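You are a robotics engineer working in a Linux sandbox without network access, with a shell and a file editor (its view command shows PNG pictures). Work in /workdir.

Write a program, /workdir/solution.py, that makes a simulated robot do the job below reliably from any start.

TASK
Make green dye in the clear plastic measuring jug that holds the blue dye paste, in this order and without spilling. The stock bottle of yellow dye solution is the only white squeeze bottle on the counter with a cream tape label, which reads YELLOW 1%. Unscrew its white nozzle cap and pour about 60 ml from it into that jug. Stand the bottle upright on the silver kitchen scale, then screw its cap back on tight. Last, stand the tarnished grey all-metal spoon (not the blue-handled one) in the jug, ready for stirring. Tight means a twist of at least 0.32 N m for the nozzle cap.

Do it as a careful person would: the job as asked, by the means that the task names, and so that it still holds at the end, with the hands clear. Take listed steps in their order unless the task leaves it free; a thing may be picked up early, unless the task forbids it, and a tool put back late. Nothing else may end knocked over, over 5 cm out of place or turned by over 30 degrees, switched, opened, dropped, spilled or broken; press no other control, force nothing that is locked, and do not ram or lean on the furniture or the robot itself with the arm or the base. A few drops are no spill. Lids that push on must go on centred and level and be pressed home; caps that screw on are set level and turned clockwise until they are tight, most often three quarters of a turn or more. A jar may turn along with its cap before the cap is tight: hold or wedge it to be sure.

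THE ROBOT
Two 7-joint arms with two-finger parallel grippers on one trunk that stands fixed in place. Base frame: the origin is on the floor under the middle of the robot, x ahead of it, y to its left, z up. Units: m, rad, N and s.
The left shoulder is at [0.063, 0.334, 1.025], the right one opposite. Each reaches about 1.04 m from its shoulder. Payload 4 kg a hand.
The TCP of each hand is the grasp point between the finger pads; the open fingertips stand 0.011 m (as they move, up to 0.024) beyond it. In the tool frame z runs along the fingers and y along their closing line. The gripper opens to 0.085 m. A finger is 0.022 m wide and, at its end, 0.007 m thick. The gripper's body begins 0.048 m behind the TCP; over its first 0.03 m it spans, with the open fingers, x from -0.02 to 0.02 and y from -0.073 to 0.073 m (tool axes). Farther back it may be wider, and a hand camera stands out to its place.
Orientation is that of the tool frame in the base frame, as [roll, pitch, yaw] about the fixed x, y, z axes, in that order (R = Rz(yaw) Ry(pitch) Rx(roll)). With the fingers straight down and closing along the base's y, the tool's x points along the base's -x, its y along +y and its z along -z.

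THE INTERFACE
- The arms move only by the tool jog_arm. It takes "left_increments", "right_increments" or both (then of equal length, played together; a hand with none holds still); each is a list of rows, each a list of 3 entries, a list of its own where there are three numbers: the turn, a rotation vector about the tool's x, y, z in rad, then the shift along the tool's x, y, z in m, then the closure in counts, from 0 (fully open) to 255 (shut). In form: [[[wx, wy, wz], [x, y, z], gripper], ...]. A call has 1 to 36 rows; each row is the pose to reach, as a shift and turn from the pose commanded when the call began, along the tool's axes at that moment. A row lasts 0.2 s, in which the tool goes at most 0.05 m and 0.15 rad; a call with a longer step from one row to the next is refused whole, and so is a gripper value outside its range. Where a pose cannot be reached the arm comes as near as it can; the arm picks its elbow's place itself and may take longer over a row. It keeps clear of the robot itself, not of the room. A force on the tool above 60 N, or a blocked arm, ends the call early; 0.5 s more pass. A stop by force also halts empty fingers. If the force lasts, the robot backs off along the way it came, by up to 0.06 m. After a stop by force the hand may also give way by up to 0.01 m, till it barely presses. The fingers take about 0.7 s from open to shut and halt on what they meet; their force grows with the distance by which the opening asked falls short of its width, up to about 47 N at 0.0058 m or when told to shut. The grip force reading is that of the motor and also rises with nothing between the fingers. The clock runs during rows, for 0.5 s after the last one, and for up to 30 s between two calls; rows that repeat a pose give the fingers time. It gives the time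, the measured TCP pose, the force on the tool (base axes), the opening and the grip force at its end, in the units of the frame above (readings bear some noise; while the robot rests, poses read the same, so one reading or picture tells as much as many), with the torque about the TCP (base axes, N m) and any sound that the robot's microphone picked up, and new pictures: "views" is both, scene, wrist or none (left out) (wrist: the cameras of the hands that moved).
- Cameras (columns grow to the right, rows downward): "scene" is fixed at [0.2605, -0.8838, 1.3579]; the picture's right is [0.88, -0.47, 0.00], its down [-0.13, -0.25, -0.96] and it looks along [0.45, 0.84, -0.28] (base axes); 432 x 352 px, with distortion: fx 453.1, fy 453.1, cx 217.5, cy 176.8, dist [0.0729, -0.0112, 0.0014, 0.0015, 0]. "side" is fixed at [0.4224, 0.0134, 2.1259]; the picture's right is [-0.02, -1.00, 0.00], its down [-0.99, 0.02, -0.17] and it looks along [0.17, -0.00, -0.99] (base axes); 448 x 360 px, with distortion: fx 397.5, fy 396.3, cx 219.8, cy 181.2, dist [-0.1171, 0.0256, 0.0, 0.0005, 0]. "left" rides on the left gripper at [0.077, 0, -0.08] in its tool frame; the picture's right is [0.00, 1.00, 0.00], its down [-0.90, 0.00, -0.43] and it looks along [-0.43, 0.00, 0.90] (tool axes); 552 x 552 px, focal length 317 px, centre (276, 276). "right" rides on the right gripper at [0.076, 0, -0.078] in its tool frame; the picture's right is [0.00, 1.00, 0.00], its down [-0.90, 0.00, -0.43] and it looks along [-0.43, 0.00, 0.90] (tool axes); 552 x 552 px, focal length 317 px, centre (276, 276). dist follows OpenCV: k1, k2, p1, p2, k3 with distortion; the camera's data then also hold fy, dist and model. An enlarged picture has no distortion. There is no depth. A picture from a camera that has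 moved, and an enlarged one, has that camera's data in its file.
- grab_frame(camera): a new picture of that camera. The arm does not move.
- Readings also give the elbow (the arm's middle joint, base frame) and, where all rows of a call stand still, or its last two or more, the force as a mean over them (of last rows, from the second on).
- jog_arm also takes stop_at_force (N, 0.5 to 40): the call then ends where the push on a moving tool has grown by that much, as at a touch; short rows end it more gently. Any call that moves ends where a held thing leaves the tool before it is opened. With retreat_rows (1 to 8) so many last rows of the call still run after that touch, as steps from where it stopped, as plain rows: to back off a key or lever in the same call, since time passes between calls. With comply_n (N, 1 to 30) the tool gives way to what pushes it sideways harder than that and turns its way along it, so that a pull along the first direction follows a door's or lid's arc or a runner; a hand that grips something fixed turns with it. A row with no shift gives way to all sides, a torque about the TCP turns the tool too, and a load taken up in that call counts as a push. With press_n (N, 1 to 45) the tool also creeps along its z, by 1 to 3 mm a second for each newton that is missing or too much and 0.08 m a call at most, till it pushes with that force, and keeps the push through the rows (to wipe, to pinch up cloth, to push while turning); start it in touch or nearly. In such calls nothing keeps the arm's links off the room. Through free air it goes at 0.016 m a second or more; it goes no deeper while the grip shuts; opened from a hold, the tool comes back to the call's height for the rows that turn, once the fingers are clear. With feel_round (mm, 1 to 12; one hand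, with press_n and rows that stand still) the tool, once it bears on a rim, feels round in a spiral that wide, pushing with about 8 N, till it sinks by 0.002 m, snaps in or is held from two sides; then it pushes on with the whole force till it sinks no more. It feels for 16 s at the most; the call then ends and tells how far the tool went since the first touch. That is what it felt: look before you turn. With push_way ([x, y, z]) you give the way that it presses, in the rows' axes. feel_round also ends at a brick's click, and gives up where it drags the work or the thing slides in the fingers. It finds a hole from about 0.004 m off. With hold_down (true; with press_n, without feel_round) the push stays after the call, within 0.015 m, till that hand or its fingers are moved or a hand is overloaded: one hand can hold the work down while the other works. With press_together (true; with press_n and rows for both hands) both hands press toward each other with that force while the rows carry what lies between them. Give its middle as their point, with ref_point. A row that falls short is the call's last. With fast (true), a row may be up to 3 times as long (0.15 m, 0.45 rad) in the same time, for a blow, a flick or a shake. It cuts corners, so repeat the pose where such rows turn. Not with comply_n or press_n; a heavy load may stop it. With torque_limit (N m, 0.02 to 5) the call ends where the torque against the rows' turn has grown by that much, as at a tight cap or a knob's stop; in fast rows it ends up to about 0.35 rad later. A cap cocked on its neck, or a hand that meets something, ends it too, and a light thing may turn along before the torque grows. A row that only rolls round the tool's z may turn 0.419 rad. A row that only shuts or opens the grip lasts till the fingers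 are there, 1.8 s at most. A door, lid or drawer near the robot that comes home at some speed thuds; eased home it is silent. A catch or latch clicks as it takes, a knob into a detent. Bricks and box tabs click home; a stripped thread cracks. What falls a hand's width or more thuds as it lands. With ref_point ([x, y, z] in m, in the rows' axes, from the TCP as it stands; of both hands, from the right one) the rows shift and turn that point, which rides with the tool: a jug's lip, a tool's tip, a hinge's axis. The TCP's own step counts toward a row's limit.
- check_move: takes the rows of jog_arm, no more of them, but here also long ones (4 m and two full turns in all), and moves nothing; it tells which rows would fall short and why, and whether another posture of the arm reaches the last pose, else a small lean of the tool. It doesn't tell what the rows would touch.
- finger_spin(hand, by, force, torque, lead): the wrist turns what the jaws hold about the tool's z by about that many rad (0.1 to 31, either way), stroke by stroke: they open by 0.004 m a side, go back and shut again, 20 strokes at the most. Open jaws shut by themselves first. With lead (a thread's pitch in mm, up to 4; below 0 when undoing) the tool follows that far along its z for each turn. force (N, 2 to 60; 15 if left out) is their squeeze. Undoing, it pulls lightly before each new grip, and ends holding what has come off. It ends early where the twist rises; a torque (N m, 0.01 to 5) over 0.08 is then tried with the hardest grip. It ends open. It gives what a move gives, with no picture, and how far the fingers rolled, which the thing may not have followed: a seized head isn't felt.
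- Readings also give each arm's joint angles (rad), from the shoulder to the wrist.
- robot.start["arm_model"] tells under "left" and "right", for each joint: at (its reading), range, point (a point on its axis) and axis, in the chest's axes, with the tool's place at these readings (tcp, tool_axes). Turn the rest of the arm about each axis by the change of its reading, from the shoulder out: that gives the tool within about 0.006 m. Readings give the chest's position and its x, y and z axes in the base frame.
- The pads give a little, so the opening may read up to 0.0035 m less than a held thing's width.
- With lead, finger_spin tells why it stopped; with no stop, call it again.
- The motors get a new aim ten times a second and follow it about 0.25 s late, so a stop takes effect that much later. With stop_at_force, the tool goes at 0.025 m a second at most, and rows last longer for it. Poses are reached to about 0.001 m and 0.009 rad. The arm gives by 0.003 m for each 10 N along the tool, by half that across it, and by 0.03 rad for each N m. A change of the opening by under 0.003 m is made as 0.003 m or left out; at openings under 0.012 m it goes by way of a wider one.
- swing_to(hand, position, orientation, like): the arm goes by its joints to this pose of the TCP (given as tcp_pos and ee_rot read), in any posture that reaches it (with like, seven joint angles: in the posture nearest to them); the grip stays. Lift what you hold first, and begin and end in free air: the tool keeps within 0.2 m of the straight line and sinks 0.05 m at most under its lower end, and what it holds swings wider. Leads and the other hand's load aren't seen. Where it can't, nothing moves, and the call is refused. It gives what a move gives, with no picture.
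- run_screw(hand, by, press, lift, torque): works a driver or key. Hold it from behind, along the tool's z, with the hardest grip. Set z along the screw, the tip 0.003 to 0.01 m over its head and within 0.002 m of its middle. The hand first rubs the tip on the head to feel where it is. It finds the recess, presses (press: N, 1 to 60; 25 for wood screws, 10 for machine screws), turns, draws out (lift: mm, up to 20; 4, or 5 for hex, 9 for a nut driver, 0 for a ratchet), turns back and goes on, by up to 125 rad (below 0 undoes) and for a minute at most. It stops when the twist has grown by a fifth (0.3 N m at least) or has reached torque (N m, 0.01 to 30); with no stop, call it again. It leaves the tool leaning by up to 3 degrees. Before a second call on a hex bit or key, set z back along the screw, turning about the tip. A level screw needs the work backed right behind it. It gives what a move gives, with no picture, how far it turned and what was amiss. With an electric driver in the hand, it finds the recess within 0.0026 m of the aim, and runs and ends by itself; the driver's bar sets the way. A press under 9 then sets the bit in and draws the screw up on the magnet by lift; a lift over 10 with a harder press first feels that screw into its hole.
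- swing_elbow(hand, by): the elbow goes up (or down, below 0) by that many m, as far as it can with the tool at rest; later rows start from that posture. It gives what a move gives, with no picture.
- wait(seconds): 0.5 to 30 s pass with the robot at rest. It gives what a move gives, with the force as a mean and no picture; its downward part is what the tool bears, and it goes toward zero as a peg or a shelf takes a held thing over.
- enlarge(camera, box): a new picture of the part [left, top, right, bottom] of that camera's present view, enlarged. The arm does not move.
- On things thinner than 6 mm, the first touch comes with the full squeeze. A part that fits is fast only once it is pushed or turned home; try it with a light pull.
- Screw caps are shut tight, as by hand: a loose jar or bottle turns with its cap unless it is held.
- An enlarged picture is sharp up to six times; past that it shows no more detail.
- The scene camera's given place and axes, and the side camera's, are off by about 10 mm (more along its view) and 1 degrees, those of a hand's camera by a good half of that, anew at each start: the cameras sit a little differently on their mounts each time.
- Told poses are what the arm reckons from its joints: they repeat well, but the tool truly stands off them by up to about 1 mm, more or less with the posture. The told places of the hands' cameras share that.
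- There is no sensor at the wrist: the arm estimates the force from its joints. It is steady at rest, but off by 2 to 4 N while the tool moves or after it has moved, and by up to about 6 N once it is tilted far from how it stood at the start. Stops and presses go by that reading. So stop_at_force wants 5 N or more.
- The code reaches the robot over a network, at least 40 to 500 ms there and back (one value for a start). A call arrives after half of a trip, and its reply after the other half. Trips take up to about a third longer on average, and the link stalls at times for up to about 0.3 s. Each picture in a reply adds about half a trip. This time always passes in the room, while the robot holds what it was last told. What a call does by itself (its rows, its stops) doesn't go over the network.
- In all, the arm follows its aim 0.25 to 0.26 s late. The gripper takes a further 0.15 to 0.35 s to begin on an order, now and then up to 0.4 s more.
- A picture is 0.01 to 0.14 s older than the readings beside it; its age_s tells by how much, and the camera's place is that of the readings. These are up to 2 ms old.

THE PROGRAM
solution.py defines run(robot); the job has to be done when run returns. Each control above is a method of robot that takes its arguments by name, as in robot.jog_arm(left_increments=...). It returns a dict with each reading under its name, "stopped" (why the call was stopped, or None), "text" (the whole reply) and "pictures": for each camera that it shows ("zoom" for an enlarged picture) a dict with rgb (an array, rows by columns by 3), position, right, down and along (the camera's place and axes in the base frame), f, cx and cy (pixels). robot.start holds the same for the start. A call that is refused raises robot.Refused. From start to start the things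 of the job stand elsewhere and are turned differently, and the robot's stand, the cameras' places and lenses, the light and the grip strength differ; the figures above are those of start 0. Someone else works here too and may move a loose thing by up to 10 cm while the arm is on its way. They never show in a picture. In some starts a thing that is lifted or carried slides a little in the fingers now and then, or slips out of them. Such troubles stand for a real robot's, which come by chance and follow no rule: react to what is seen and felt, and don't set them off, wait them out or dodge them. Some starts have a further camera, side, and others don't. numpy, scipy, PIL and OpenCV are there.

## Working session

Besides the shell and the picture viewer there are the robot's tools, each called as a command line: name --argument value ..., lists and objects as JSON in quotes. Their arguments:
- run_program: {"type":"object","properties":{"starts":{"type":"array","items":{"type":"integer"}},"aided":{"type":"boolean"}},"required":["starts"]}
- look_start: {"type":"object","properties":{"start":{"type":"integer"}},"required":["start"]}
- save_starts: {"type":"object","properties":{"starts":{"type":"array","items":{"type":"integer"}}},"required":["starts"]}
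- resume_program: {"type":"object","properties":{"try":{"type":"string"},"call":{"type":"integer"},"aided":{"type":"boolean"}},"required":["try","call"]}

Start 0 reads:
clock: 0.0
left_tcp_pos: [0.3706, 0.0693, 1.222]
left_ee_rot: [-3.141, 0.001, -3.14]
left_force: [0.0, 0.0, 0.0]
left_ft_torque: [0.0, 0.0, 0.0]
left_grip_width: 0.0853
left_finger_force: 0.0
left_joint angles: [0.649, 0.258, -0.072, 0.99, 0.019, 1.892, 2.428]
left_elbow: [0.1491, 0.2692, 1.4321]
right_tcp_pos: [0.3287, -0.1836, 1.2567]
right_ee_rot: [3.141, -0.002, 3.138]
right_force: [0.0, 0.0, 0.0]
right_ft_torque: [0.0, 0.0, 0.0]
right_grip_width: 0.0853
right_finger_force: 0.2
right_joint angles: [0.49, 0.038, -0.003, 1.138, 0.0, 1.967, 2.644]
right_elbow: [0.0771, -0.3271, 1.4451]
chest position: [-0.0, -0.0, 1.0248]
chest axes: [[1.0, -0.0002, 0.0], [0.0002, 1.0, 0.0], [0.0, 0.0, 1.0]]
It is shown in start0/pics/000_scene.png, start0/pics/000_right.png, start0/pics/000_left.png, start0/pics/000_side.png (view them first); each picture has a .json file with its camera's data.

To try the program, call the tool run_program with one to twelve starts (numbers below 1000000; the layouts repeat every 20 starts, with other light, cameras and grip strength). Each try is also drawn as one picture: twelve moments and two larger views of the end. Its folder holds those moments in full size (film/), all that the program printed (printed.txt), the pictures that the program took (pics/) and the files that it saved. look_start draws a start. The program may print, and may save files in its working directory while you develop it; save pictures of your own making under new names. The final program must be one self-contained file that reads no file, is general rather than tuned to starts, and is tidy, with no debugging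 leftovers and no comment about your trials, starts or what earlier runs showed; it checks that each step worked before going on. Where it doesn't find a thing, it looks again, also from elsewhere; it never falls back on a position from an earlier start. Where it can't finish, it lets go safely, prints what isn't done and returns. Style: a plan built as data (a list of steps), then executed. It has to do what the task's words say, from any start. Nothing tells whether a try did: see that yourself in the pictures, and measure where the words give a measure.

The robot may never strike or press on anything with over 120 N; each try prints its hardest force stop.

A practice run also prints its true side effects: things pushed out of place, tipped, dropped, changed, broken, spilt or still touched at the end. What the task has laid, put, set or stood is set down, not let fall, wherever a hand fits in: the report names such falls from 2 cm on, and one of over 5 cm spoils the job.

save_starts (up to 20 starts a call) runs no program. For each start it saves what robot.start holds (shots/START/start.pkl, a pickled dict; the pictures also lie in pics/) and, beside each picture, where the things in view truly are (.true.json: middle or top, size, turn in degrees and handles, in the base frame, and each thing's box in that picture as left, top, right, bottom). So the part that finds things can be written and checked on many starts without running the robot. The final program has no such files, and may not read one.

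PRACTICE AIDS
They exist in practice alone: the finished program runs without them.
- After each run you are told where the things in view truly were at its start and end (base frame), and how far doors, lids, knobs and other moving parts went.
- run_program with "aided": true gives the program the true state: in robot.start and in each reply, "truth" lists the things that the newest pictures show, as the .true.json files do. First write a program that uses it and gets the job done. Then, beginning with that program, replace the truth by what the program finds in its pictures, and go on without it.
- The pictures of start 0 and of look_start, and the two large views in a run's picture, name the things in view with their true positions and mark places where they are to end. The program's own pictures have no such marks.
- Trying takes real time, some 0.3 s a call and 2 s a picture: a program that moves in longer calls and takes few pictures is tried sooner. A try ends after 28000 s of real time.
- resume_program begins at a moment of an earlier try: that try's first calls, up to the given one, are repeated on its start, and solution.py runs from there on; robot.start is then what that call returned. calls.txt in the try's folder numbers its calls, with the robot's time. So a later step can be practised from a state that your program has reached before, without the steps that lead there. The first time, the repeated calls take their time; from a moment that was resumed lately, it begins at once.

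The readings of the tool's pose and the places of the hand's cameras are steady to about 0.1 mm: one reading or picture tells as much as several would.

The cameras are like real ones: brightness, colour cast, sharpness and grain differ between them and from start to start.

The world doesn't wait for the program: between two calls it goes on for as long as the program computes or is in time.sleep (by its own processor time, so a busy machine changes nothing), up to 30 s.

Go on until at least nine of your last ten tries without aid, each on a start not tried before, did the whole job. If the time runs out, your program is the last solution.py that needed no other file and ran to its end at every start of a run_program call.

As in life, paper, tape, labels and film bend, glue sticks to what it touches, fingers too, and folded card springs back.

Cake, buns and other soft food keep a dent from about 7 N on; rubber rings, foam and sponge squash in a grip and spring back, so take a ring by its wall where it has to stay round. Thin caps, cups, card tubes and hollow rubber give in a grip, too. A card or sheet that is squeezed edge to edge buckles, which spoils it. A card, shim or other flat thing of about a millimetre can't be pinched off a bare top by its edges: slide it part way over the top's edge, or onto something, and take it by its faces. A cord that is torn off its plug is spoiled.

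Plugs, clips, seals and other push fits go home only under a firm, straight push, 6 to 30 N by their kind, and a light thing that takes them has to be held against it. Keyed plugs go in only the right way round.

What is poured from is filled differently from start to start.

```bash
cd /workdir; ls -la . start0 start0/pics; cat start0/pics/*.json; nproc; free -g; python3 -V; pip list 2>/dev/null
```

```text
.:
total 16
drwxr-xr-x  4 agent agent 4096 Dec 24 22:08 .
drwxr-xr-x 22 root  root  4096 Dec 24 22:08 ..
drwxr-xr-x  2 agent agent 4096 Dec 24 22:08 pics
drwxr-xr-x  3 agent agent 4096 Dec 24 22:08 start0

start0:
total 12
drwxr-xr-x 3 agent agent 4096 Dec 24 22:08 .
drwxr-xr-x 4 agent agent 4096 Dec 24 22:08 ..
drwxr-xr-x 2 agent agent 4096 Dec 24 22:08 pics

start0/pics:
total 1264
drwxr-xr-x 2 agent agent   4096 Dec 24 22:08 .
drwxr-xr-x 3 agent agent   4096 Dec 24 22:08 ..
-rw-r--r-- 1 agent agent    194 Jan  1  1970 000_left.json
-rw-r--r-- 1 agent agent 434835 Jan  1  1970 000_left.png
-rw-r--r-- 1 agent agent    194 Jan  1  1970 000_right.json
-rw-r--r-- 1 agent agent 337210 Jan  1  1970 000_right.png
-rw-r--r-- 1 agent agent    277 Jan  1  1970 000_scene.json
-rw-r--r-- 1 agent agent 229732 Jan  1  1970 000_scene.png
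-rw-r--r-- 1 agent agent    274 Jan  1  1970 000_side.json
-rw-r--r-- 1 agent agent 255540 Jan  1  1970 000_side.png
{"position": [0.2941, 0.0686, 1.3011], "right": [-0.0022, 1.0, 0.0009], "down": [0.9019, 0.0016, 0.432], "along": [0.4319, 0.0018, -0.9019], "f": 317.1, "cx": 276.0, "cy": 276.0, "age_s": 0.024}{"position": [0.2519, -0.1836, 1.335], "right": [0.0027, 1.0, 0.0012], "down": [0.9029, -0.003, 0.4299], "along": [0.4299, -0.0001, -0.9029], "f": 317.1, "cx": 276.0, "cy": 276.0, "age_s": 0.05}{"position": [0.2605, -0.8838, 1.3579], "right": [0.8812, -0.4728, 0.0], "down": [-0.1347, -0.2511, -0.9585], "along": [0.4532, 0.8447, -0.2849], "f": 453.1, "cx": 217.5, "cy": 176.8, "fy": 453.1, "dist": [0.0729, -0.0112, 0.0014, 0.0015, 0], "model": "radial", "age_s": 0.048}{"position": [0.4224, 0.0134, 2.1259], "right": [-0.0158, -0.9999, 0.0], "down": [-0.9858, 0.0156, -0.1671], "along": [0.1671, -0.0026, -0.9859], "f": 397.5, "cx": 219.8, "cy": 181.2, "fy": 396.3, "dist": [-0.1171, 0.0256, 0.0, 0.0005, 0], "model": "radial", "age_s": 0.023}2
               total        used        free      shared  buff/cache   available
Mem:               3           0           3           0           0           3
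Swap:              0           0           0
Python 3.13.15
```

View /workdir/start0/pics/000_scene.png

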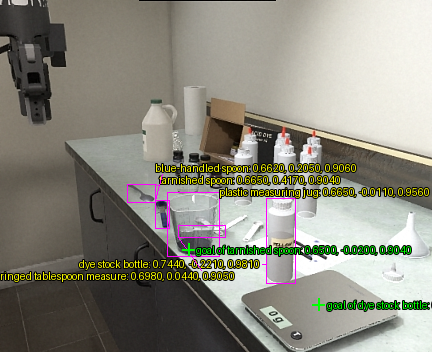

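View /workdir/start0/pics/000_side.png

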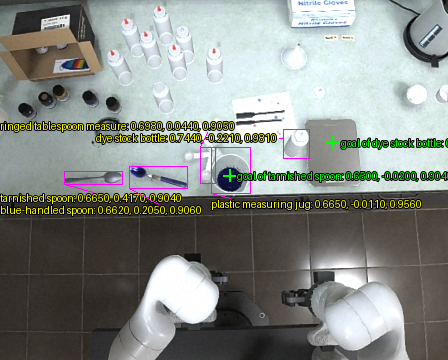

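View /workdir/start0/pics/000_left.png

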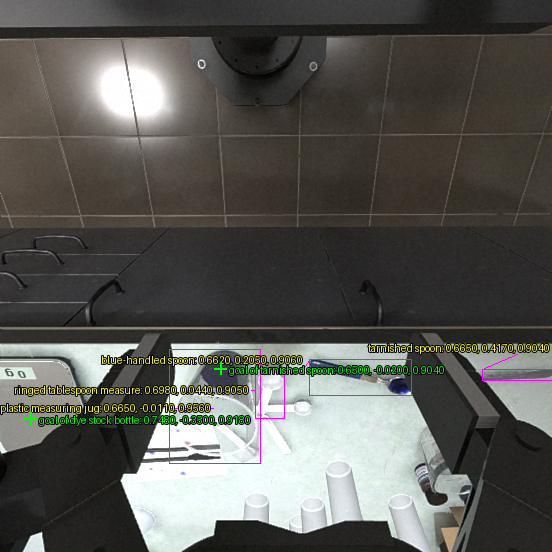

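View /workdir/start0/pics/000_right.png

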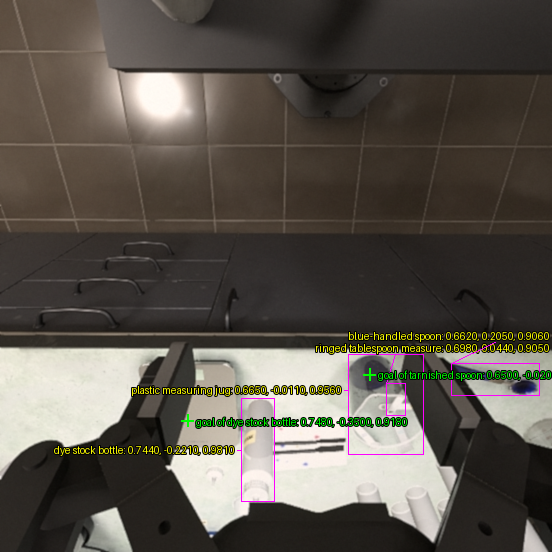

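save_starts --starts '[0,1,2,3,4,5,6,7,8,9,10,11,12,13,14,15,16,17,18,19]'

```text
shots/0: start.pkl, pics/000_scene.true.json, pics/000_right.true.json, pics/000_left.true.json, pics/000_side.true.json
shots/1: start.pkl, pics/000_scene.true.json, pics/000_right.true.json, pics/000_left.true.json, pics/000_side.true.json
shots/2: start.pkl, pics/000_scene.true.json, pics/000_right.true.json, pics/000_left.true.json, pics/000_side.true.json
shots/3: start.pkl, pics/000_scene.true.json, pics/000_right.true.json, pics/000_left.true.json, pics/000_side.true.json
shots/4: start.pkl, pics/000_scene.true.json, pics/000_right.true.json, pics/000_left.true.json, pics/000_side.true.json
shots/5: start.pkl, pics/000_scene.true.json, pics/000_right.true.json, pics/000_left.true.json, pics/000_side.true.json
shots/6: start.pkl, pics/000_scene.true.json, pics/000_right.true.json, pics/000_left.true.json, pics/000_side.true.json
shots/7: start.pkl, pics/000_scene.true.json, pics/000_right.true.json, pics/000_left.true.json, pics/000_side.true.json
shots/8: start.pkl, pics/000_scene.true.json, pics/000_right.true.json, pics/000_left.true.json, pics/000_side.true.json
shots/9: start.pkl, pics/000_scene.true.json, pics/000_right.true.json, pics/000_left.true.json, pics/000_side.true.json
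shots/10: start.pkl, pics/000_scene.true.json, pics/000_right.true.json, pics/000_left.true.json, pics/000_side.true.json
shots/11: start.pkl, pics/000_scene.true.json, pics/000_right.true.json, pics/000_left.true.json, pics/000_side.true.json
shots/12: start.pkl, pics/000_scene.true.json, pics/000_right.true.json, pics/000_left.true.json, pics/000_side.true.json
shots/13: start.pkl, pics/000_scene.true.json, pics/000_right.true.json, pics/000_left.true.json, pics/000_side.true.json
shots/14: start.pkl, pics/000_scene.true.json, pics/000_right.true.json, pics/000_left.true.json, pics/000_side.true.json
shots/15: start.pkl, pics/000_scene.true.json, pics/000_right.true.json, pics/000_left.true.json, pics/000_side.true.json
shots/16: start.pkl, pics/000_scene.true.json, pics/000_right.true.json, pics/000_left.true.json, pics/000_side.true.json
shots/17: start.pkl, pics/000_scene.true.json, pics/000_right.true.json, pics/000_left.true.json, pics/000_side.true.json
shots/18: start.pkl, pics/000_scene.true.json, pics/000_right.true.json, pics/000_left.true.json, pics/000_side.true.json
shots/19: start.pkl, pics/000_scene.true.json, pics/000_right.true.json, pics/000_left.true.json, pics/000_side.true.json
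```

```bash
cd /workdir; ls shots/0/pics; cat shots/0/pics/000_side.true.json; echo; python3 -c "
import pickle,numpy as np
s=pickle.load(open('shots/0/start.pkl','rb'))
for k,v in s.items():
    if k=='pictures':
        for c,p in v.items(): print(c,{a:(b if a!='rgb' else b.shape) for a,b in p.items()})
    else: print(k,v)
"; python3 -c "import numpy,scipy,cv2,PIL;print(numpy.__version__,scipy.__version__,cv2.__version__,PIL.__version__)"; python3 -c "import matplotlib" ; python3 -c "import torch"; python3 -c "import sklearn"; which gcc
```

```text
000_left.json
000_left.png
000_left.true.json
000_right.json
000_right.png
000_right.true.json
000_scene.json
000_scene.png
000_scene.true.json
000_side.json
000_side.png
000_side.true.json
{"time_s": 0.0, "things": [{"name": "dye stock bottle", "centre": [0.744, -0.221, 0.981], "size": [0.051, 0.051, 0.162], "yaw": -11.0, "tilt": 0, "foot_top_z": [0.9, 1.061], "box": [283, 129, 309, 158]}, {"name": "plastic measuring jug", "centre": [0.665, -0.011, 0.956], "size": [0.146, 0.111, 0.112], "yaw": -149.0, "tilt": 0, "foot_top_z": [0.9, 1.012], "box": [211, 147, 250, 193]}, {"name": "kitchen scale pan", "top": [0.748, -0.35, 0.918], "size": [0.146, 0.14], "yaw": -90.0}, {"name": "tarnished spoon", "centre": [0.665, 0.417, 0.904], "size": [0.188, 0.039, 0.009], "yaw": -87.0, "tilt": 0, "foot_top_z": [0.9, 0.909], "box": [64, 171, 122, 184]}, {"name": "mixing jug", "top": [0.65, -0.02, 0.904], "size": [0.056, 0.056], "yaw": -149.0}, {"name": "ringed tablespoon measure", "centre": [0.698, 0.044, 0.905], "size": [0.118, 0.041, 0.016], "yaw": 166.0, "tilt": 6, "foot_top_z": [0.89, 0.92], "box": [200, 147, 215, 183]}, {"name": "blue-handled spoon", "centre": [0.662, 0.205, 0.906], "size": [0.19, 0.036, 0.011], "yaw": 73.0, "tilt":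 0, "foot_top_z": [0.9, 0.911], "box": [129, 166, 187, 188]}]}
stopped None
text clock: 0.0
left_tcp_pos: [0.3706, 0.0693, 1.222]
left_ee_rot: [-3.141, 0.001, -3.14]
left_force: [0.0, 0.0, 0.0]
left_ft_torque: [0.0, 0.0, 0.0]
left_grip_width: 0.0853
left_finger_force: 0.0
left_joint angles: [0.649, 0.258, -0.072, 0.99, 0.019, 1.892, 2.428]
left_elbow: [0.1491, 0.2692, 1.4321]
right_tcp_pos: [0.3287, -0.1836, 1.2567]
right_ee_rot: [3.141, -0.002, 3.138]
right_force: [0.0, 0.0, 0.0]
right_ft_torque: [0.0, 0.0, 0.0]
right_grip_width: 0.0853
right_finger_force: 0.2
right_joint angles: [0.49, 0.038, -0.003, 1.138, 0.0, 1.967, 2.644]
right_elbow: [0.0771, -0.3271, 1.4451]
chest position: [-0.0, -0.0, 1.0248]
chest axes: [[1.0, -0.0002, 0.0], [0.0002, 1.0, 0.0], [0.0, 0.0, 1.0]]
clock 0.0
left_tcp_pos [0.3706, 0.0693, 1.222]
left_ee_rot [-3.141, 0.001, -3.14]
left_force [0.0, 0.0, 0.0]
left_ft_torque [0.0, 0.0, 0.0]
left_grip_width 0.0853
left_finger_force 0.0
left_joint angles [0.649, 0.258, -0.072, 0.99, 0.019, 1.892, 2.428]
left_elbow [0.1491, 0.2692, 1.4321]
right_tcp_pos [0.3287, -0.1836, 1.2567]
right_ee_rot [3.141, -0.002, 3.138]
right_force [0.0, 0.0, 0.0]
right_ft_torque [0.0, 0.0, 0.0]
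right_grip_width 0.0853
right_finger_force 0.2
right_joint angles [0.49, 0.038, -0.003, 1.138, 0.0, 1.967, 2.644]
right_elbow [0.0771, -0.3271, 1.4451]
chest position [-0.0, -0.0, 1.0248]
chest axes [[1.0, -0.0002, 0.0], [0.0002, 1.0, 0.0], [0.0, 0.0, 1.0]]
scene {'position': array([ 0.2605, -0.8838,  1.3579]), 'right': array([ 0.8812, -0.4728,  0.    ]), 'down': array([-0.1347, -0.2511, -0.9585]), 'along': array([ 0.4532,  0.8447, -0.2849]), 'f': 453.1, 'cx': 217.5, 'cy': 176.8, 'fy': 453.1, 'dist': array([ 0.0729, -0.0112,  0.0014,  0.0015,  0.    ]), 'model': 'radial', 'age_s': 0.048, 'rgb': (352, 432, 3)}
right {'position': array([ 0.2519, -0.1836,  1.335 ]), 'right': array([0.0027, 1.    , 0.0012]), 'down': array([ 0.9029, -0.003 ,  0.4299]), 'along': array([ 4.299e-01, -1.000e-04, -9.029e-01]), 'f': 317.1, 'cx': 276.0, 'cy': 276.0, 'age_s': 0.05, 'rgb': (552, 552, 3)}
left {'position': array([0.2941, 0.0686, 1.3011]), 'right': array([-2.2e-03,  1.0e+00,  9.0e-04]), 'down': array([0.9019, 0.0016, 0.432 ]), 'along': array([ 0.4319,  0.0018, -0.9019]), 'f': 317.1, 'cx': 276.0, 'cy': 276.0, 'age_s': 0.024, 'rgb': (552, 552, 3)}
side {'position': array([0.4224, 0.0134, 2.1259]), 'right': array([-0.0158, -0.9999,  0.    ]), 'down': array([-0.9858,  0.0156, -0.1671]), 'along': array([ 0.1671, -0.0026, -0.9859]), 'f': 397.5, 'cx': 219.8, 'cy': 181.2, 'fy': 396.3, 'dist': array([-0.1171,  0.0256,  0.    ,  0.0005,  0.    ]), 'model': 'radial', 'age_s': 0.023, 'rgb': (360, 448, 3)}
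arm_model {'left': {'at': [0.64874, 0.25918, -0.07191, 0.9896, 0.0199, 1.89246, 2.4281], 'range': [[-3.05433, 3.05433], [-2.19911, 2.19911], [-3.05433, 3.05433], [0.03491, 2.53073], [-3.05433, 3.05433], [-2.04204, 2.04204], [-3.05433, 3.05433]], 'point': [[0.06, 0.33, -0.1284], [0.0632, 0.3343, 0.0], [0.1101, 0.3068, 0.2034], [0.1488, 0.2694, 0.4068], [0.2943, 0.1354, 0.473], [0.3702, 0.0696, 0.5066], [0.3702, 0.0694, 0.3392]], 'axis': [[0.0, 0.0, -1.0], [0.6042, 0.7968, 0.0], [0.2042, -0.1549, 0.9666], [0.6581, 0.7527, -0.0184], [0.7178, -0.6198, 0.317], [0.6534, 0.757, 0.0004], [0.0009, -0.0003, -1.0]], 'slides': [False, False, False, False, False, False, False], 'tcp': [0.3704, 0.0694, 0.1971], 'tool_axes': [[-1.0, -0.0013, -0.0009], [-0.0013, 1.0, -0.0003], [0.0009, -0.0003, -1.0]]}, 'right': {'at': [0.49009, 0.03822, -0.00384, 1.13813, -0.00017, 1.96629, 2.644], 'range': [[-3.05433, 3.05433], [-2.19911, 2.19911], [-3.05433, 3.05433], [0.03491, 2.53073], [-3.05433, 3.05433], [-2.04204, 2.04204], [-3.05433, 3.05433]], 'point': [[0.06, -0.33, -0.1284], [0.0625, -0.3347, 0.0], [0.0726, -0.3366, 0.2102], [0.0767, -0.3272, 0.4205], [0.2431, -0.2303, 0.5006], [0.3291, -0.1838, 0.5413], [0.3289, -0.1837, 0.3738]], 'axis': [[0.0, 0.0, 1.0], [-0.4707, 0.8823, 0.0], [-0.0338, -0.018, -0.9993], [-0.4742, 0.8804, 0.0002], [-0.8129, -0.4377, -0.3843], [-0.4742, 0.8804, 0.0003], [0.0011, 0.0003, 1.0]], 'slides': [False, False, False, False, False, False, False], 'tcp': [0.3287, -0.1837, 0.2318], 'tool_axes': [[-1.0, 0.0036, 0.0011], [0.0036, 1.0, -0.0003], [-0.0011, -0.0003, -1.0]]}}
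2.3.5 1.16.1 4.12.0 12.3.0Traceback (most recent call last):
  File "<string>", line 1, in <module>
    import matplotlib
ModuleNotFoundError: No module named 'matplotlib'
Traceback (most recent call last):
  File "<string>", line 1, in <module>
    import torch
ModuleNotFoundError: No module named 'torch'
Traceback (most recent call last):
  File "<string>", line 1, in <module>
    import sklearn
ModuleNotFoundError: No module named 'sklearn'
which: no gcc in (/usr/local/sbin:/usr/local/bin:/usr/sbin:/usr/bin:/sbin:/bin)
```

```bash
cd /workdir; python3 -c "
import pickle,numpy as np,json,glob
for i in range(20):
    s=pickle.load(open(f'shots/{i}/start.pkl','rb'))
    T={}
    for f in glob.glob(f'shots/{i}/pics/*.true.json'):
        for t in json.load(open(f))['things']: T[t['name']]=t
    print(i, list(s['pictures'].keys()), s['left_tcp_pos'], s['right_tcp_pos'], s['chest position'], s['pictures']['scene']['position'], s['pictures'].get('side',{}).get('position'))
    for n,t in sorted(T.items()): print('    ',n,t.get('centre',t.get('top')),t['size'],t['yaw'],t.get('foot_top_z'))
"
python3 -c "
import pickle,numpy as np,cv2
for cam in ['scene','side','left','right']:
    ims=[]
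    for i in range(20):
        s=pickle.load(open(f'shots/{i}/start.pkl','rb'))
        im=s['pictures'][cam]['rgb'] if cam in s['pictures'] else np.zeros((100,100,3),np.uint8)
        im=cv2.resize(im,(432,352)); cv2.putText(im,str(i),(5,25),0,1,(255,0,0),2); ims.append(im)
    m=np.vstack([np.hstack(ims[r*4:r*4+4]) for r in range(5)])
    cv2.imwrite(f'm_{cam}.png',m[...,::-1])
"
```

```text
0 ['scene', 'right', 'left', 'side'] [0.3706, 0.0693, 1.222] [0.3287, -0.1836, 1.2567] [-0.0, -0.0, 1.0248] [ 0.2605 -0.8838  1.3579] [0.4224 0.0134 2.1259]
     blue-handled spoon [0.662, 0.205, 0.906] [0.19, 0.036, 0.011] 73.0 [0.9, 0.911]
     dye stock bottle [0.744, -0.221, 0.981] [0.051, 0.051, 0.162] -11.0 [0.9, 1.061]
     kitchen scale pan [0.748, -0.35, 0.918] [0.146, 0.14] -90.0 None
     mixing jug [0.65, -0.02, 0.904] [0.056, 0.056] -149.0 None
     plastic measuring jug [0.665, -0.011, 0.956] [0.146, 0.111, 0.112] -149.0 [0.9, 1.012]
     ringed tablespoon measure [0.698, 0.044, 0.905] [0.118, 0.041, 0.016] 166.0 [0.89, 0.92]
     tarnished spoon [0.665, 0.417, 0.904] [0.188, 0.039, 0.009] -87.0 [0.9, 0.909]
1 ['scene', 'right', 'left', 'side'] [0.347, 0.1471, 1.2553] [0.3406, -0.1597, 1.222] [-0.0002, 0.0001, 1.0248] [ 0.973  -0.806   1.3381] [ 0.9079 -0.0494  2.0542]
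     dye stock bottle [0.77, -0.11, 0.981] [0.051, 0.051, 0.162] -79.0 [0.9, 1.062]
     kitchen scale pan [0.748, -0.3, 0.918] [0.146, 0.14] -90.0 None
     mixing jug [0.65, 0.03, 0.904] [0.056, 0.056] -149.0 None
     plastic measuring jug [0.665, 0.039, 0.956] [0.146, 0.111, 0.112] -149.0 [0.9, 1.012]
     tarnished spoon [0.66, 0.428, 0.904] [0.188, 0.039, 0.009] -90.0 [0.9, 0.909]
2 ['scene', 'right', 'left', 'side'] [0.3717, 0.0548, 1.2218] [0.3108, -0.2121, 1.222] [0.0001, 0.0001, 1.0247] [ 0.9618 -1.2627  1.4523] [ 0.4898 -0.3904  2.0708]
     blue-handled spoon [0.662, 0.155, 0.906] [0.19, 0.036, 0.011] 73.0 [0.9, 0.911]
     dye stock bottle [0.761, -0.251, 0.981] [0.051, 0.051, 0.162] 115.0 [0.9, 1.061]
     kitchen scale pan [0.748, -0.4, 0.918] [0.146, 0.14] -90.0 None
     mixing jug [0.65, -0.07, 0.904] [0.056, 0.056] -149.0 None
     plastic measuring jug [0.665, -0.061, 0.956] [0.146, 0.111, 0.112] -149.0 [0.9, 1.012]
     ringed tablespoon measure [0.698, -0.006, 0.905] [0.118, 0.041, 0.016] 166.0 [0.89, 0.92]
     tarnished spoon [0.659, 0.404, 0.904] [0.188, 0.039, 0.009] 89.0 [0.9, 0.909]
3 ['scene', 'right', 'left', 'side'] [0.3544, 0.1259, 1.2221] [0.3095, -0.2134, 1.222] [0.0, -0.0001, 1.0249] [ 0.0396 -0.772   1.4358] [ 0.8347 -0.0879  2.0435]
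     blue-handled spoon [0.562, 0.205, 0.906] [0.19, 0.036, 0.011] 73.0 [0.9, 0.911]
     dye stock bottle [0.592, -0.205, 0.981] [0.051, 0.051, 0.162] 165.0 [0.9, 1.061]
     kitchen scale pan [0.648, -0.35, 0.918] [0.146, 0.14] -90.0 NoneTraceback (most recent call last):
  File "<string>", line 9, in <module>
    for n,t in sorted(T.items()): print('    ',n,t.get('centre',t.get('top')),t['size'],t['yaw'],t.get('foot_top_z'))
                                                                              ~^^^^^^^^
KeyError: 'size'
```

View /workdir/m_scene.png

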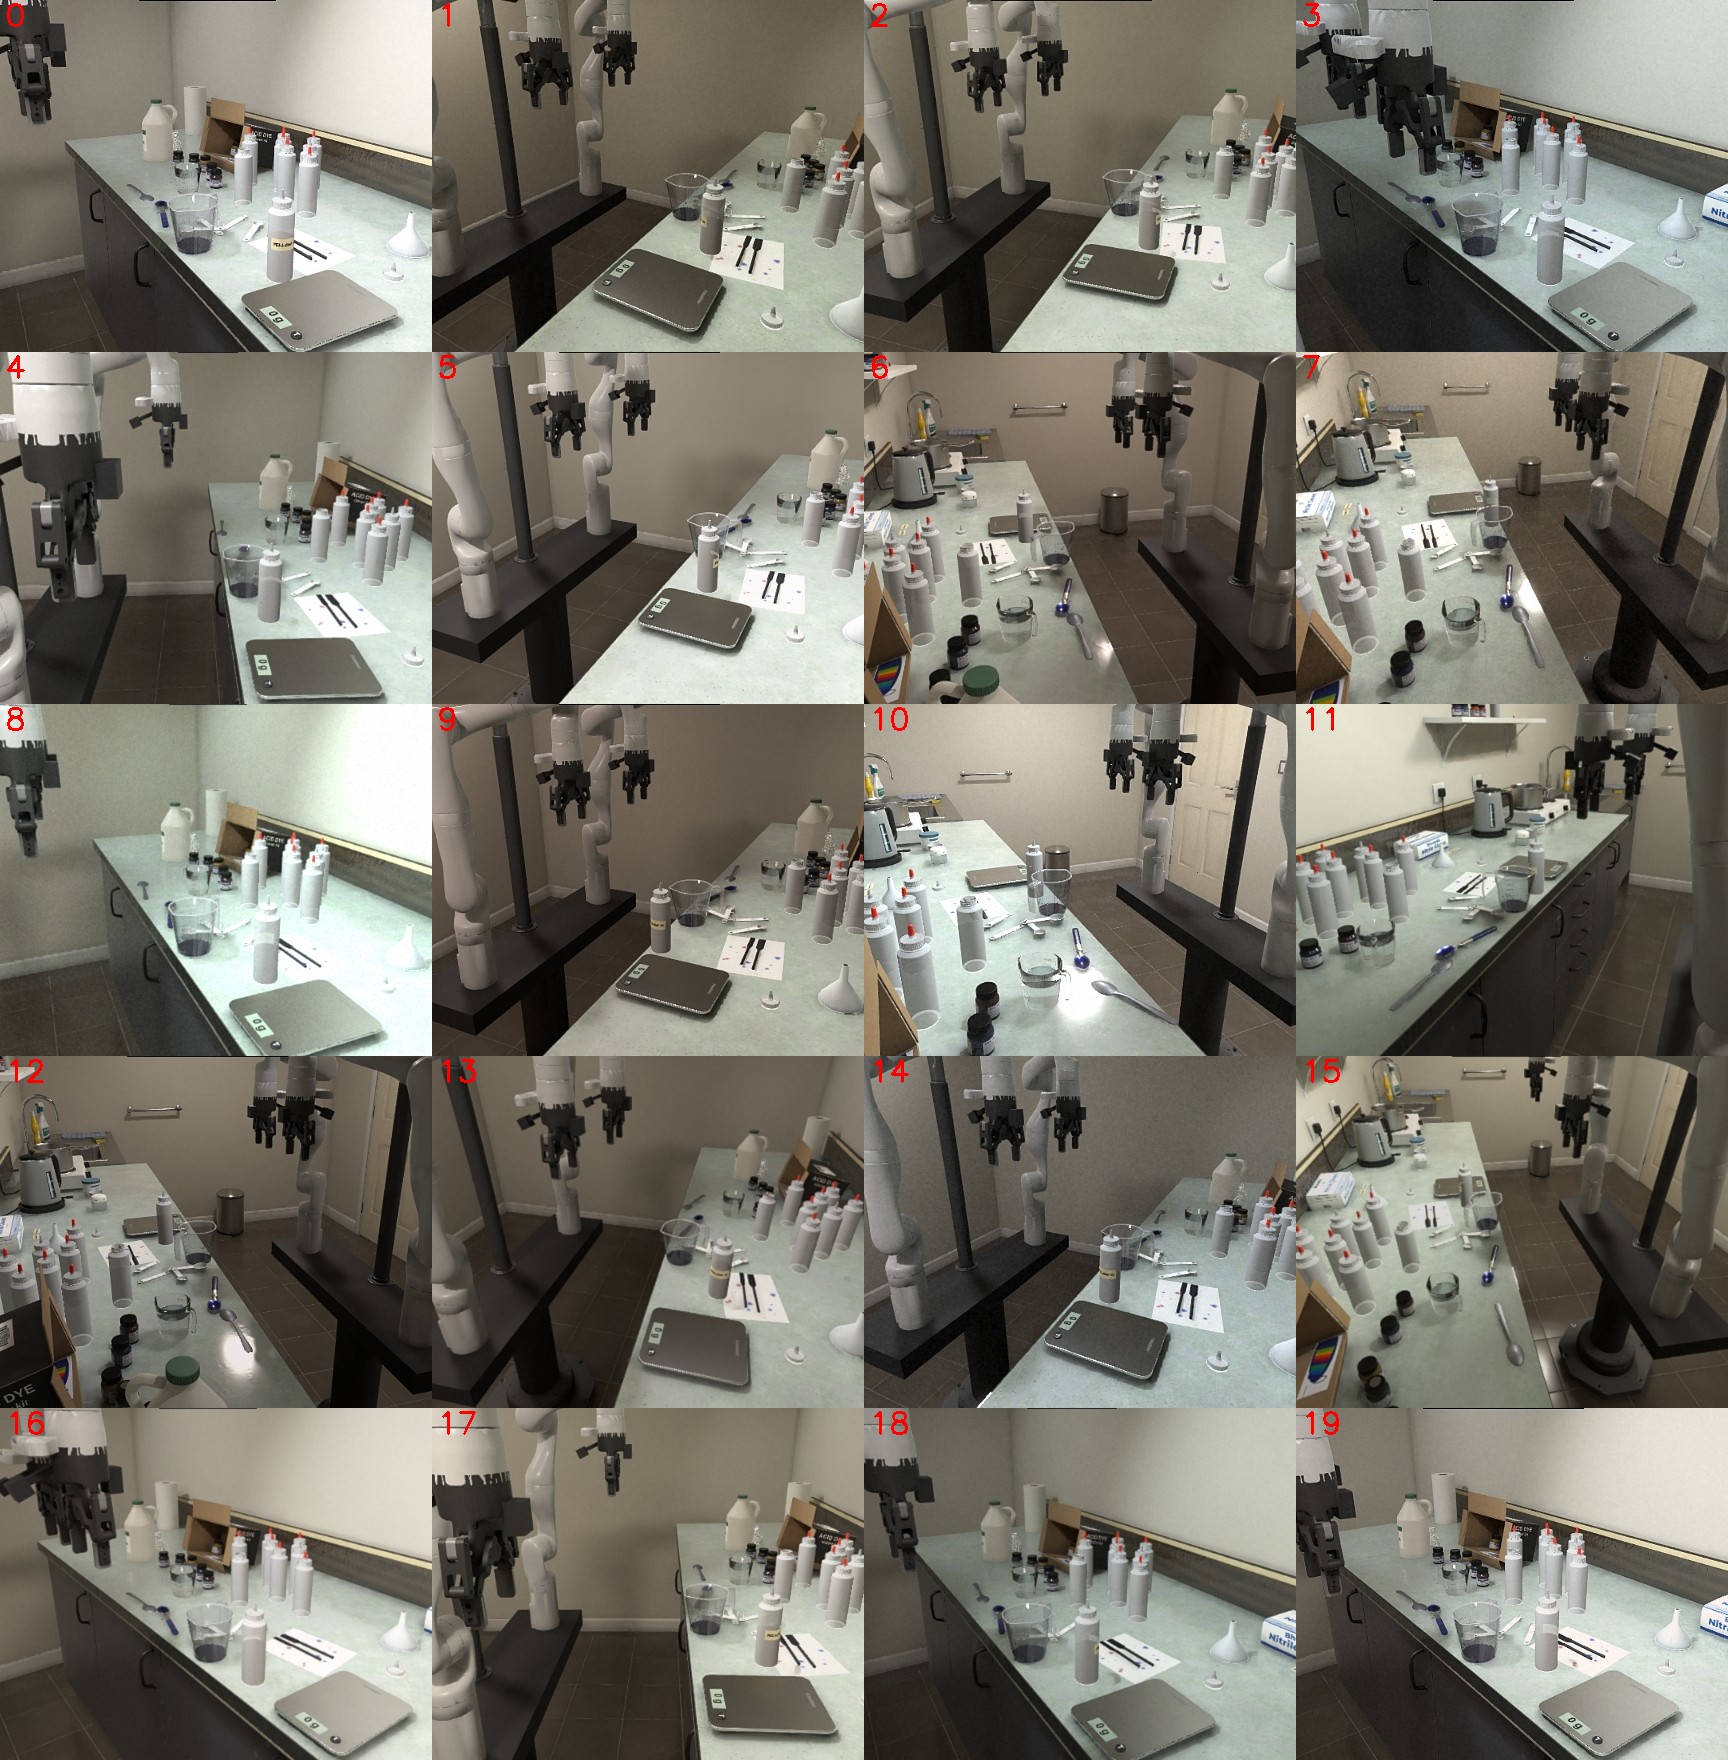

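View /workdir/m_side.png

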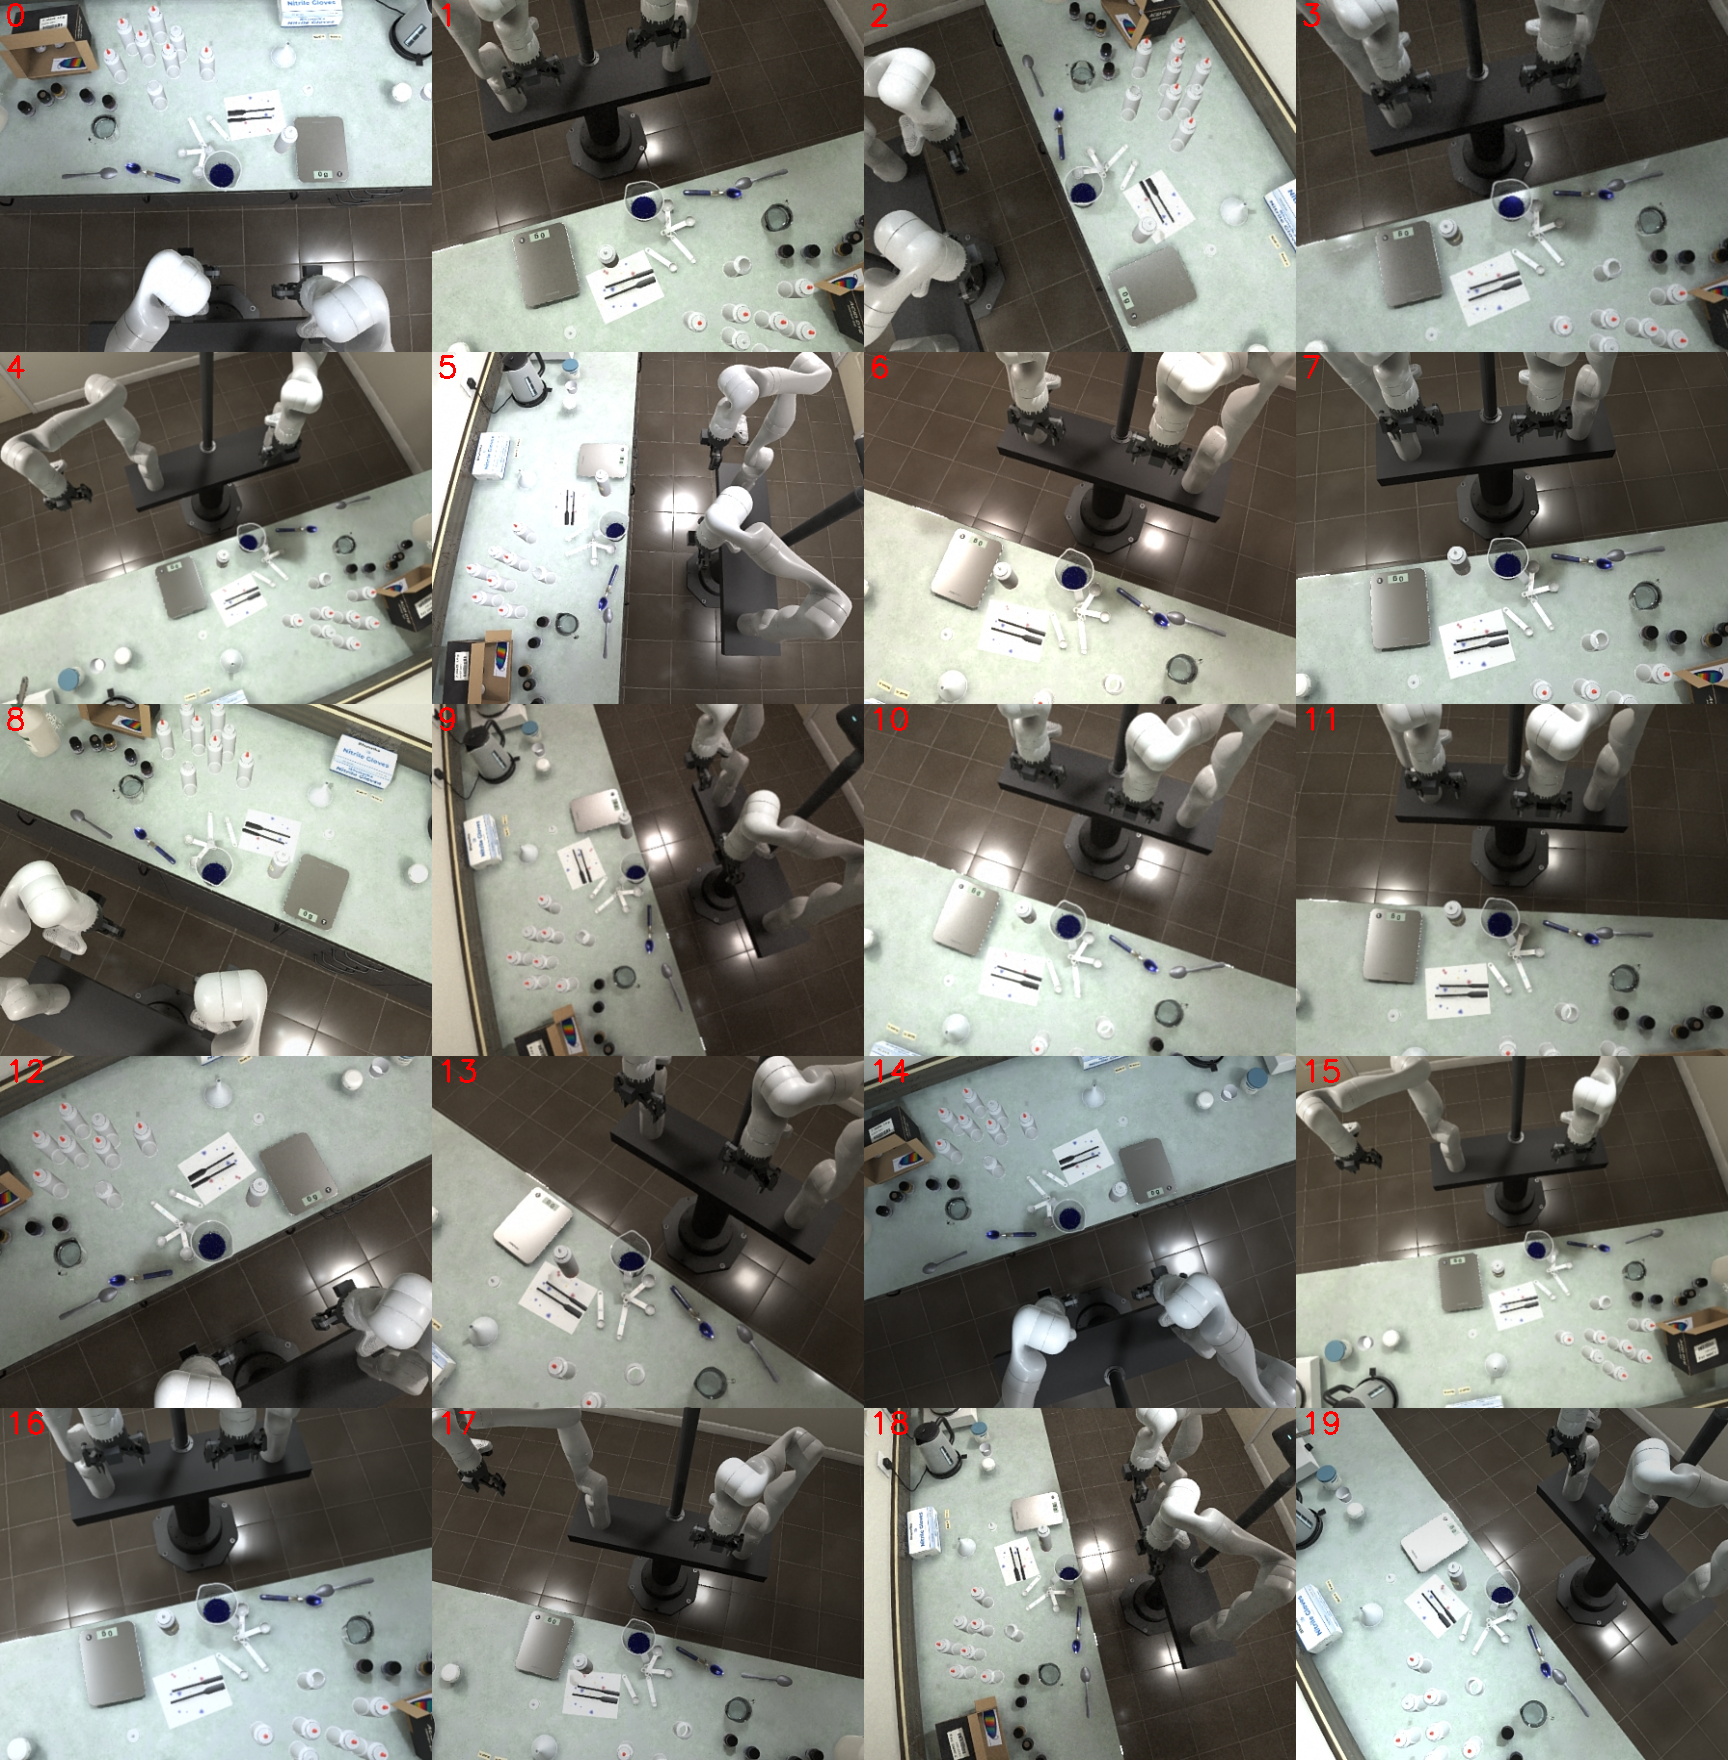

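```bash
cd /workdir; python3 -c "
import pickle,numpy as np,json,glob
names=set()
for i in range(20):
    s=pickle.load(open(f'shots/{i}/start.pkl','rb'))
    T={}
    for f in glob.glob(f'shots/{i}/pics/*.true.json'):
        for t in json.load(open(f))['things']: T[t['name']]=t
    names|=set(T)
    g=lambda n:(T[n].get('centre',T[n].get('top')),T[n].get('yaw')) if n in T else None
    print(i,'L',s['left_tcp_pos'],'R',s['right_tcp_pos'],'bot',g('dye stock bottle'),'jug',g('mixing jug'),'sc',g('kitchen scale pan')[0],'sp',g('tarnished spoon'))
    for n in T:
        if 'size' not in T[n]: x=T[n]
print(names,x)
"
```

```text
0 L [0.3706, 0.0693, 1.222] R [0.3287, -0.1836, 1.2567] bot ([0.744, -0.221, 0.981], -11.0) jug ([0.65, -0.02, 0.904], -149.0) sc [0.748, -0.35, 0.918] sp ([0.665, 0.417, 0.904], -87.0)
1 L [0.347, 0.1471, 1.2553] R [0.3406, -0.1597, 1.222] bot ([0.77, -0.11, 0.981], -79.0) jug ([0.65, 0.03, 0.904], -149.0) sc [0.748, -0.3, 0.918] sp ([0.66, 0.428, 0.904], -90.0)
2 L [0.3717, 0.0548, 1.2218] R [0.3108, -0.2121, 1.222] bot ([0.761, -0.251, 0.981], 115.0) jug ([0.65, -0.07, 0.904], -149.0) sc [0.748, -0.4, 0.918] sp ([0.659, 0.404, 0.904], 89.0)
3 L [0.3544, 0.1259, 1.2221] R [0.3095, -0.2134, 1.222] bot ([0.592, -0.205, 0.981], 165.0) jug ([0.55, -0.02, 0.904], -149.0) sc [0.648, -0.35, 0.918] sp ([0.56, 0.378, 0.904], -90.0)
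4 L [0.3559, 0.1216, 1.2223] R [0.2938, -0.5909, 1.2217] bot ([0.59, -0.154, 0.981], 150.0) jug ([0.55, -0.02, 0.904], -149.0) sc [0.648, -0.35, 0.918] sp ([0.526, 0.515, 0.904], -94.0)
5 L [0.3588, 0.1121, 1.2217] R [0.3144, -0.2073, 1.2217] bot ([0.707, -0.204, 0.981], 115.0) jug ([0.65, -0.02, 0.904], -149.0) sc [0.748, -0.35, 0.918] sp ([0.66, 0.378, 0.904], -90.0)
6 L [0.3453, 0.1491, 1.2561] R [0.3412, -0.1581, 1.222] bot ([0.674, -0.155, 0.981], -23.0) jug ([0.6, 0.03, 0.904], -149.0) sc [0.698, -0.3, 0.918] sp ([0.61, 0.428, 0.904], -90.0)
7 L [0.3647, 0.0913, 1.222] R [0.3128, -0.2092, 1.2221] bot ([0.583, -0.156, 0.981], -46.0) jug ([0.6, -0.02, 0.904], -149.0) sc [0.698, -0.35, 0.918] sp ([0.61, 0.378, 0.904], -90.0)
8 L [0.3479, 0.1435, 1.2222] R [0.3269, -0.1849, 1.2219] bot ([0.741, -0.2, 0.981], -177.0) jug ([0.65, -0.02, 0.904], -149.0) sc [0.748, -0.35, 0.918] sp ([0.646, 0.448, 0.904], 80.0)
9 L [0.3531, 0.1291, 1.222] R [0.3247, -0.1899, 1.2221] bot ([0.586, -0.207, 0.981], -16.0) jug ([0.6, -0.02, 0.904], -149.0) sc [0.698, -0.35, 0.918] sp ([0.592, 0.442, 0.904], -85.0)
10 L [0.361, 0.1067, 1.2224] R [0.3448, -0.1516, 1.2227] bot ([0.66, -0.105, 0.981], 6.0) jug ([0.65, 0.03, 0.904], -149.0) sc [0.748, -0.3, 0.918] sp ([0.644, 0.469, 0.904], -63.0)
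11 L [0.3691, 0.0698, 1.2224] R [0.3255, -0.1885, 1.222] bot ([0.588, -0.154, 0.981], 143.0) jug ([0.6, -0.02, 0.904], -149.0) sc [0.698, -0.35, 0.918] sp ([0.61, 0.378, 0.904], -90.0)
12 L [0.3554, 0.1247, 1.2479] R [0.3262, -0.1872, 1.2221] bot ([0.67, -0.195, 0.981], -20.0) jug ([0.6, -0.02, 0.904], -149.0) sc [0.698, -0.35, 0.918] sp ([0.61, 0.378, 0.904], -90.0)
13 L [0.3488, 0.141, 1.2221] R [0.3289, -0.1825, 1.2219] bot ([0.722, -0.159, 0.981], -14.0) jug ([0.6, -0.02, 0.904], -149.0) sc [0.698, -0.35, 0.918] sp ([0.599, 0.425, 0.904], -112.0)
14 L [0.3637, 0.0948, 1.2223] R [0.3272, -0.1857, 1.2219] bot ([0.63, -0.207, 0.981], -15.0) jug ([0.6, -0.02, 0.904], -149.0) sc [0.698, -0.35, 0.918] sp ([0.594, 0.477, 0.904], 95.0)
15 L [0.3591, 0.1135, 1.2222] R [0.2887, -0.595, 1.2219] bot ([0.661, -0.188, 0.981], 67.0) jug ([0.6, -0.02, 0.904], -149.0) sc [0.698, -0.35, 0.918] sp ([0.609, 0.463, 0.904], 97.0)
16 L [0.365, 0.0913, 1.2217] R [0.332, -0.177, 1.2557] bot ([0.665, -0.163, 0.981], 173.0) jug ([0.65, -0.02, 0.904], -149.0) sc [0.748, -0.35, 0.918] sp ([0.66, 0.378, 0.904], -90.0)
17 L [0.3483, 0.1429, 1.2495] R [0.2903, -0.5934, 1.2219] bot ([0.724, -0.183, 0.981], 38.0) jug ([0.6, -0.02, 0.904], -149.0) sc [0.698, -0.35, 0.918] sp ([0.622, 0.455, 0.904], 94.0)
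18 L [0.3663, 0.0853, 1.222] R [0.3349, -0.1716, 1.2219] bot ([0.668, -0.175, 0.981], 73.0) jug ([0.6, -0.02, 0.904], -149.0) sc [0.698, -0.35, 0.918] sp ([0.631, 0.446, 0.904], -98.0)
19 L [0.3723, 0.054, 1.2219] R [0.3037, -0.223, 1.2223] bot ([0.745, -0.202, 0.981], 91.0) jug ([0.65, -0.07, 0.904], -149.0) sc [0.748, -0.4, 0.918] sp ([0.66, 0.328, 0.904], -90.0)
{'dye stock bottle', 'kitchen scale tare button', 'plastic measuring jug', 'ringed tablespoon measure', 'nozzle cap', 'tarnished spoon', 'mixing jug', 'kitchen scale pan', 'teaspoon measure', 'blue-handled spoon'} {'name': 'kitchen scale tare button', 'centre': [0.594, -0.355, 0.919], 'handles': [[0.594, -0.355, 0.921]], 'moves': 'slides', 'axis': [0.0, 0.0, -1.0], 'now': -0.0, 'shut_open': [0.0, 0.002]}
```

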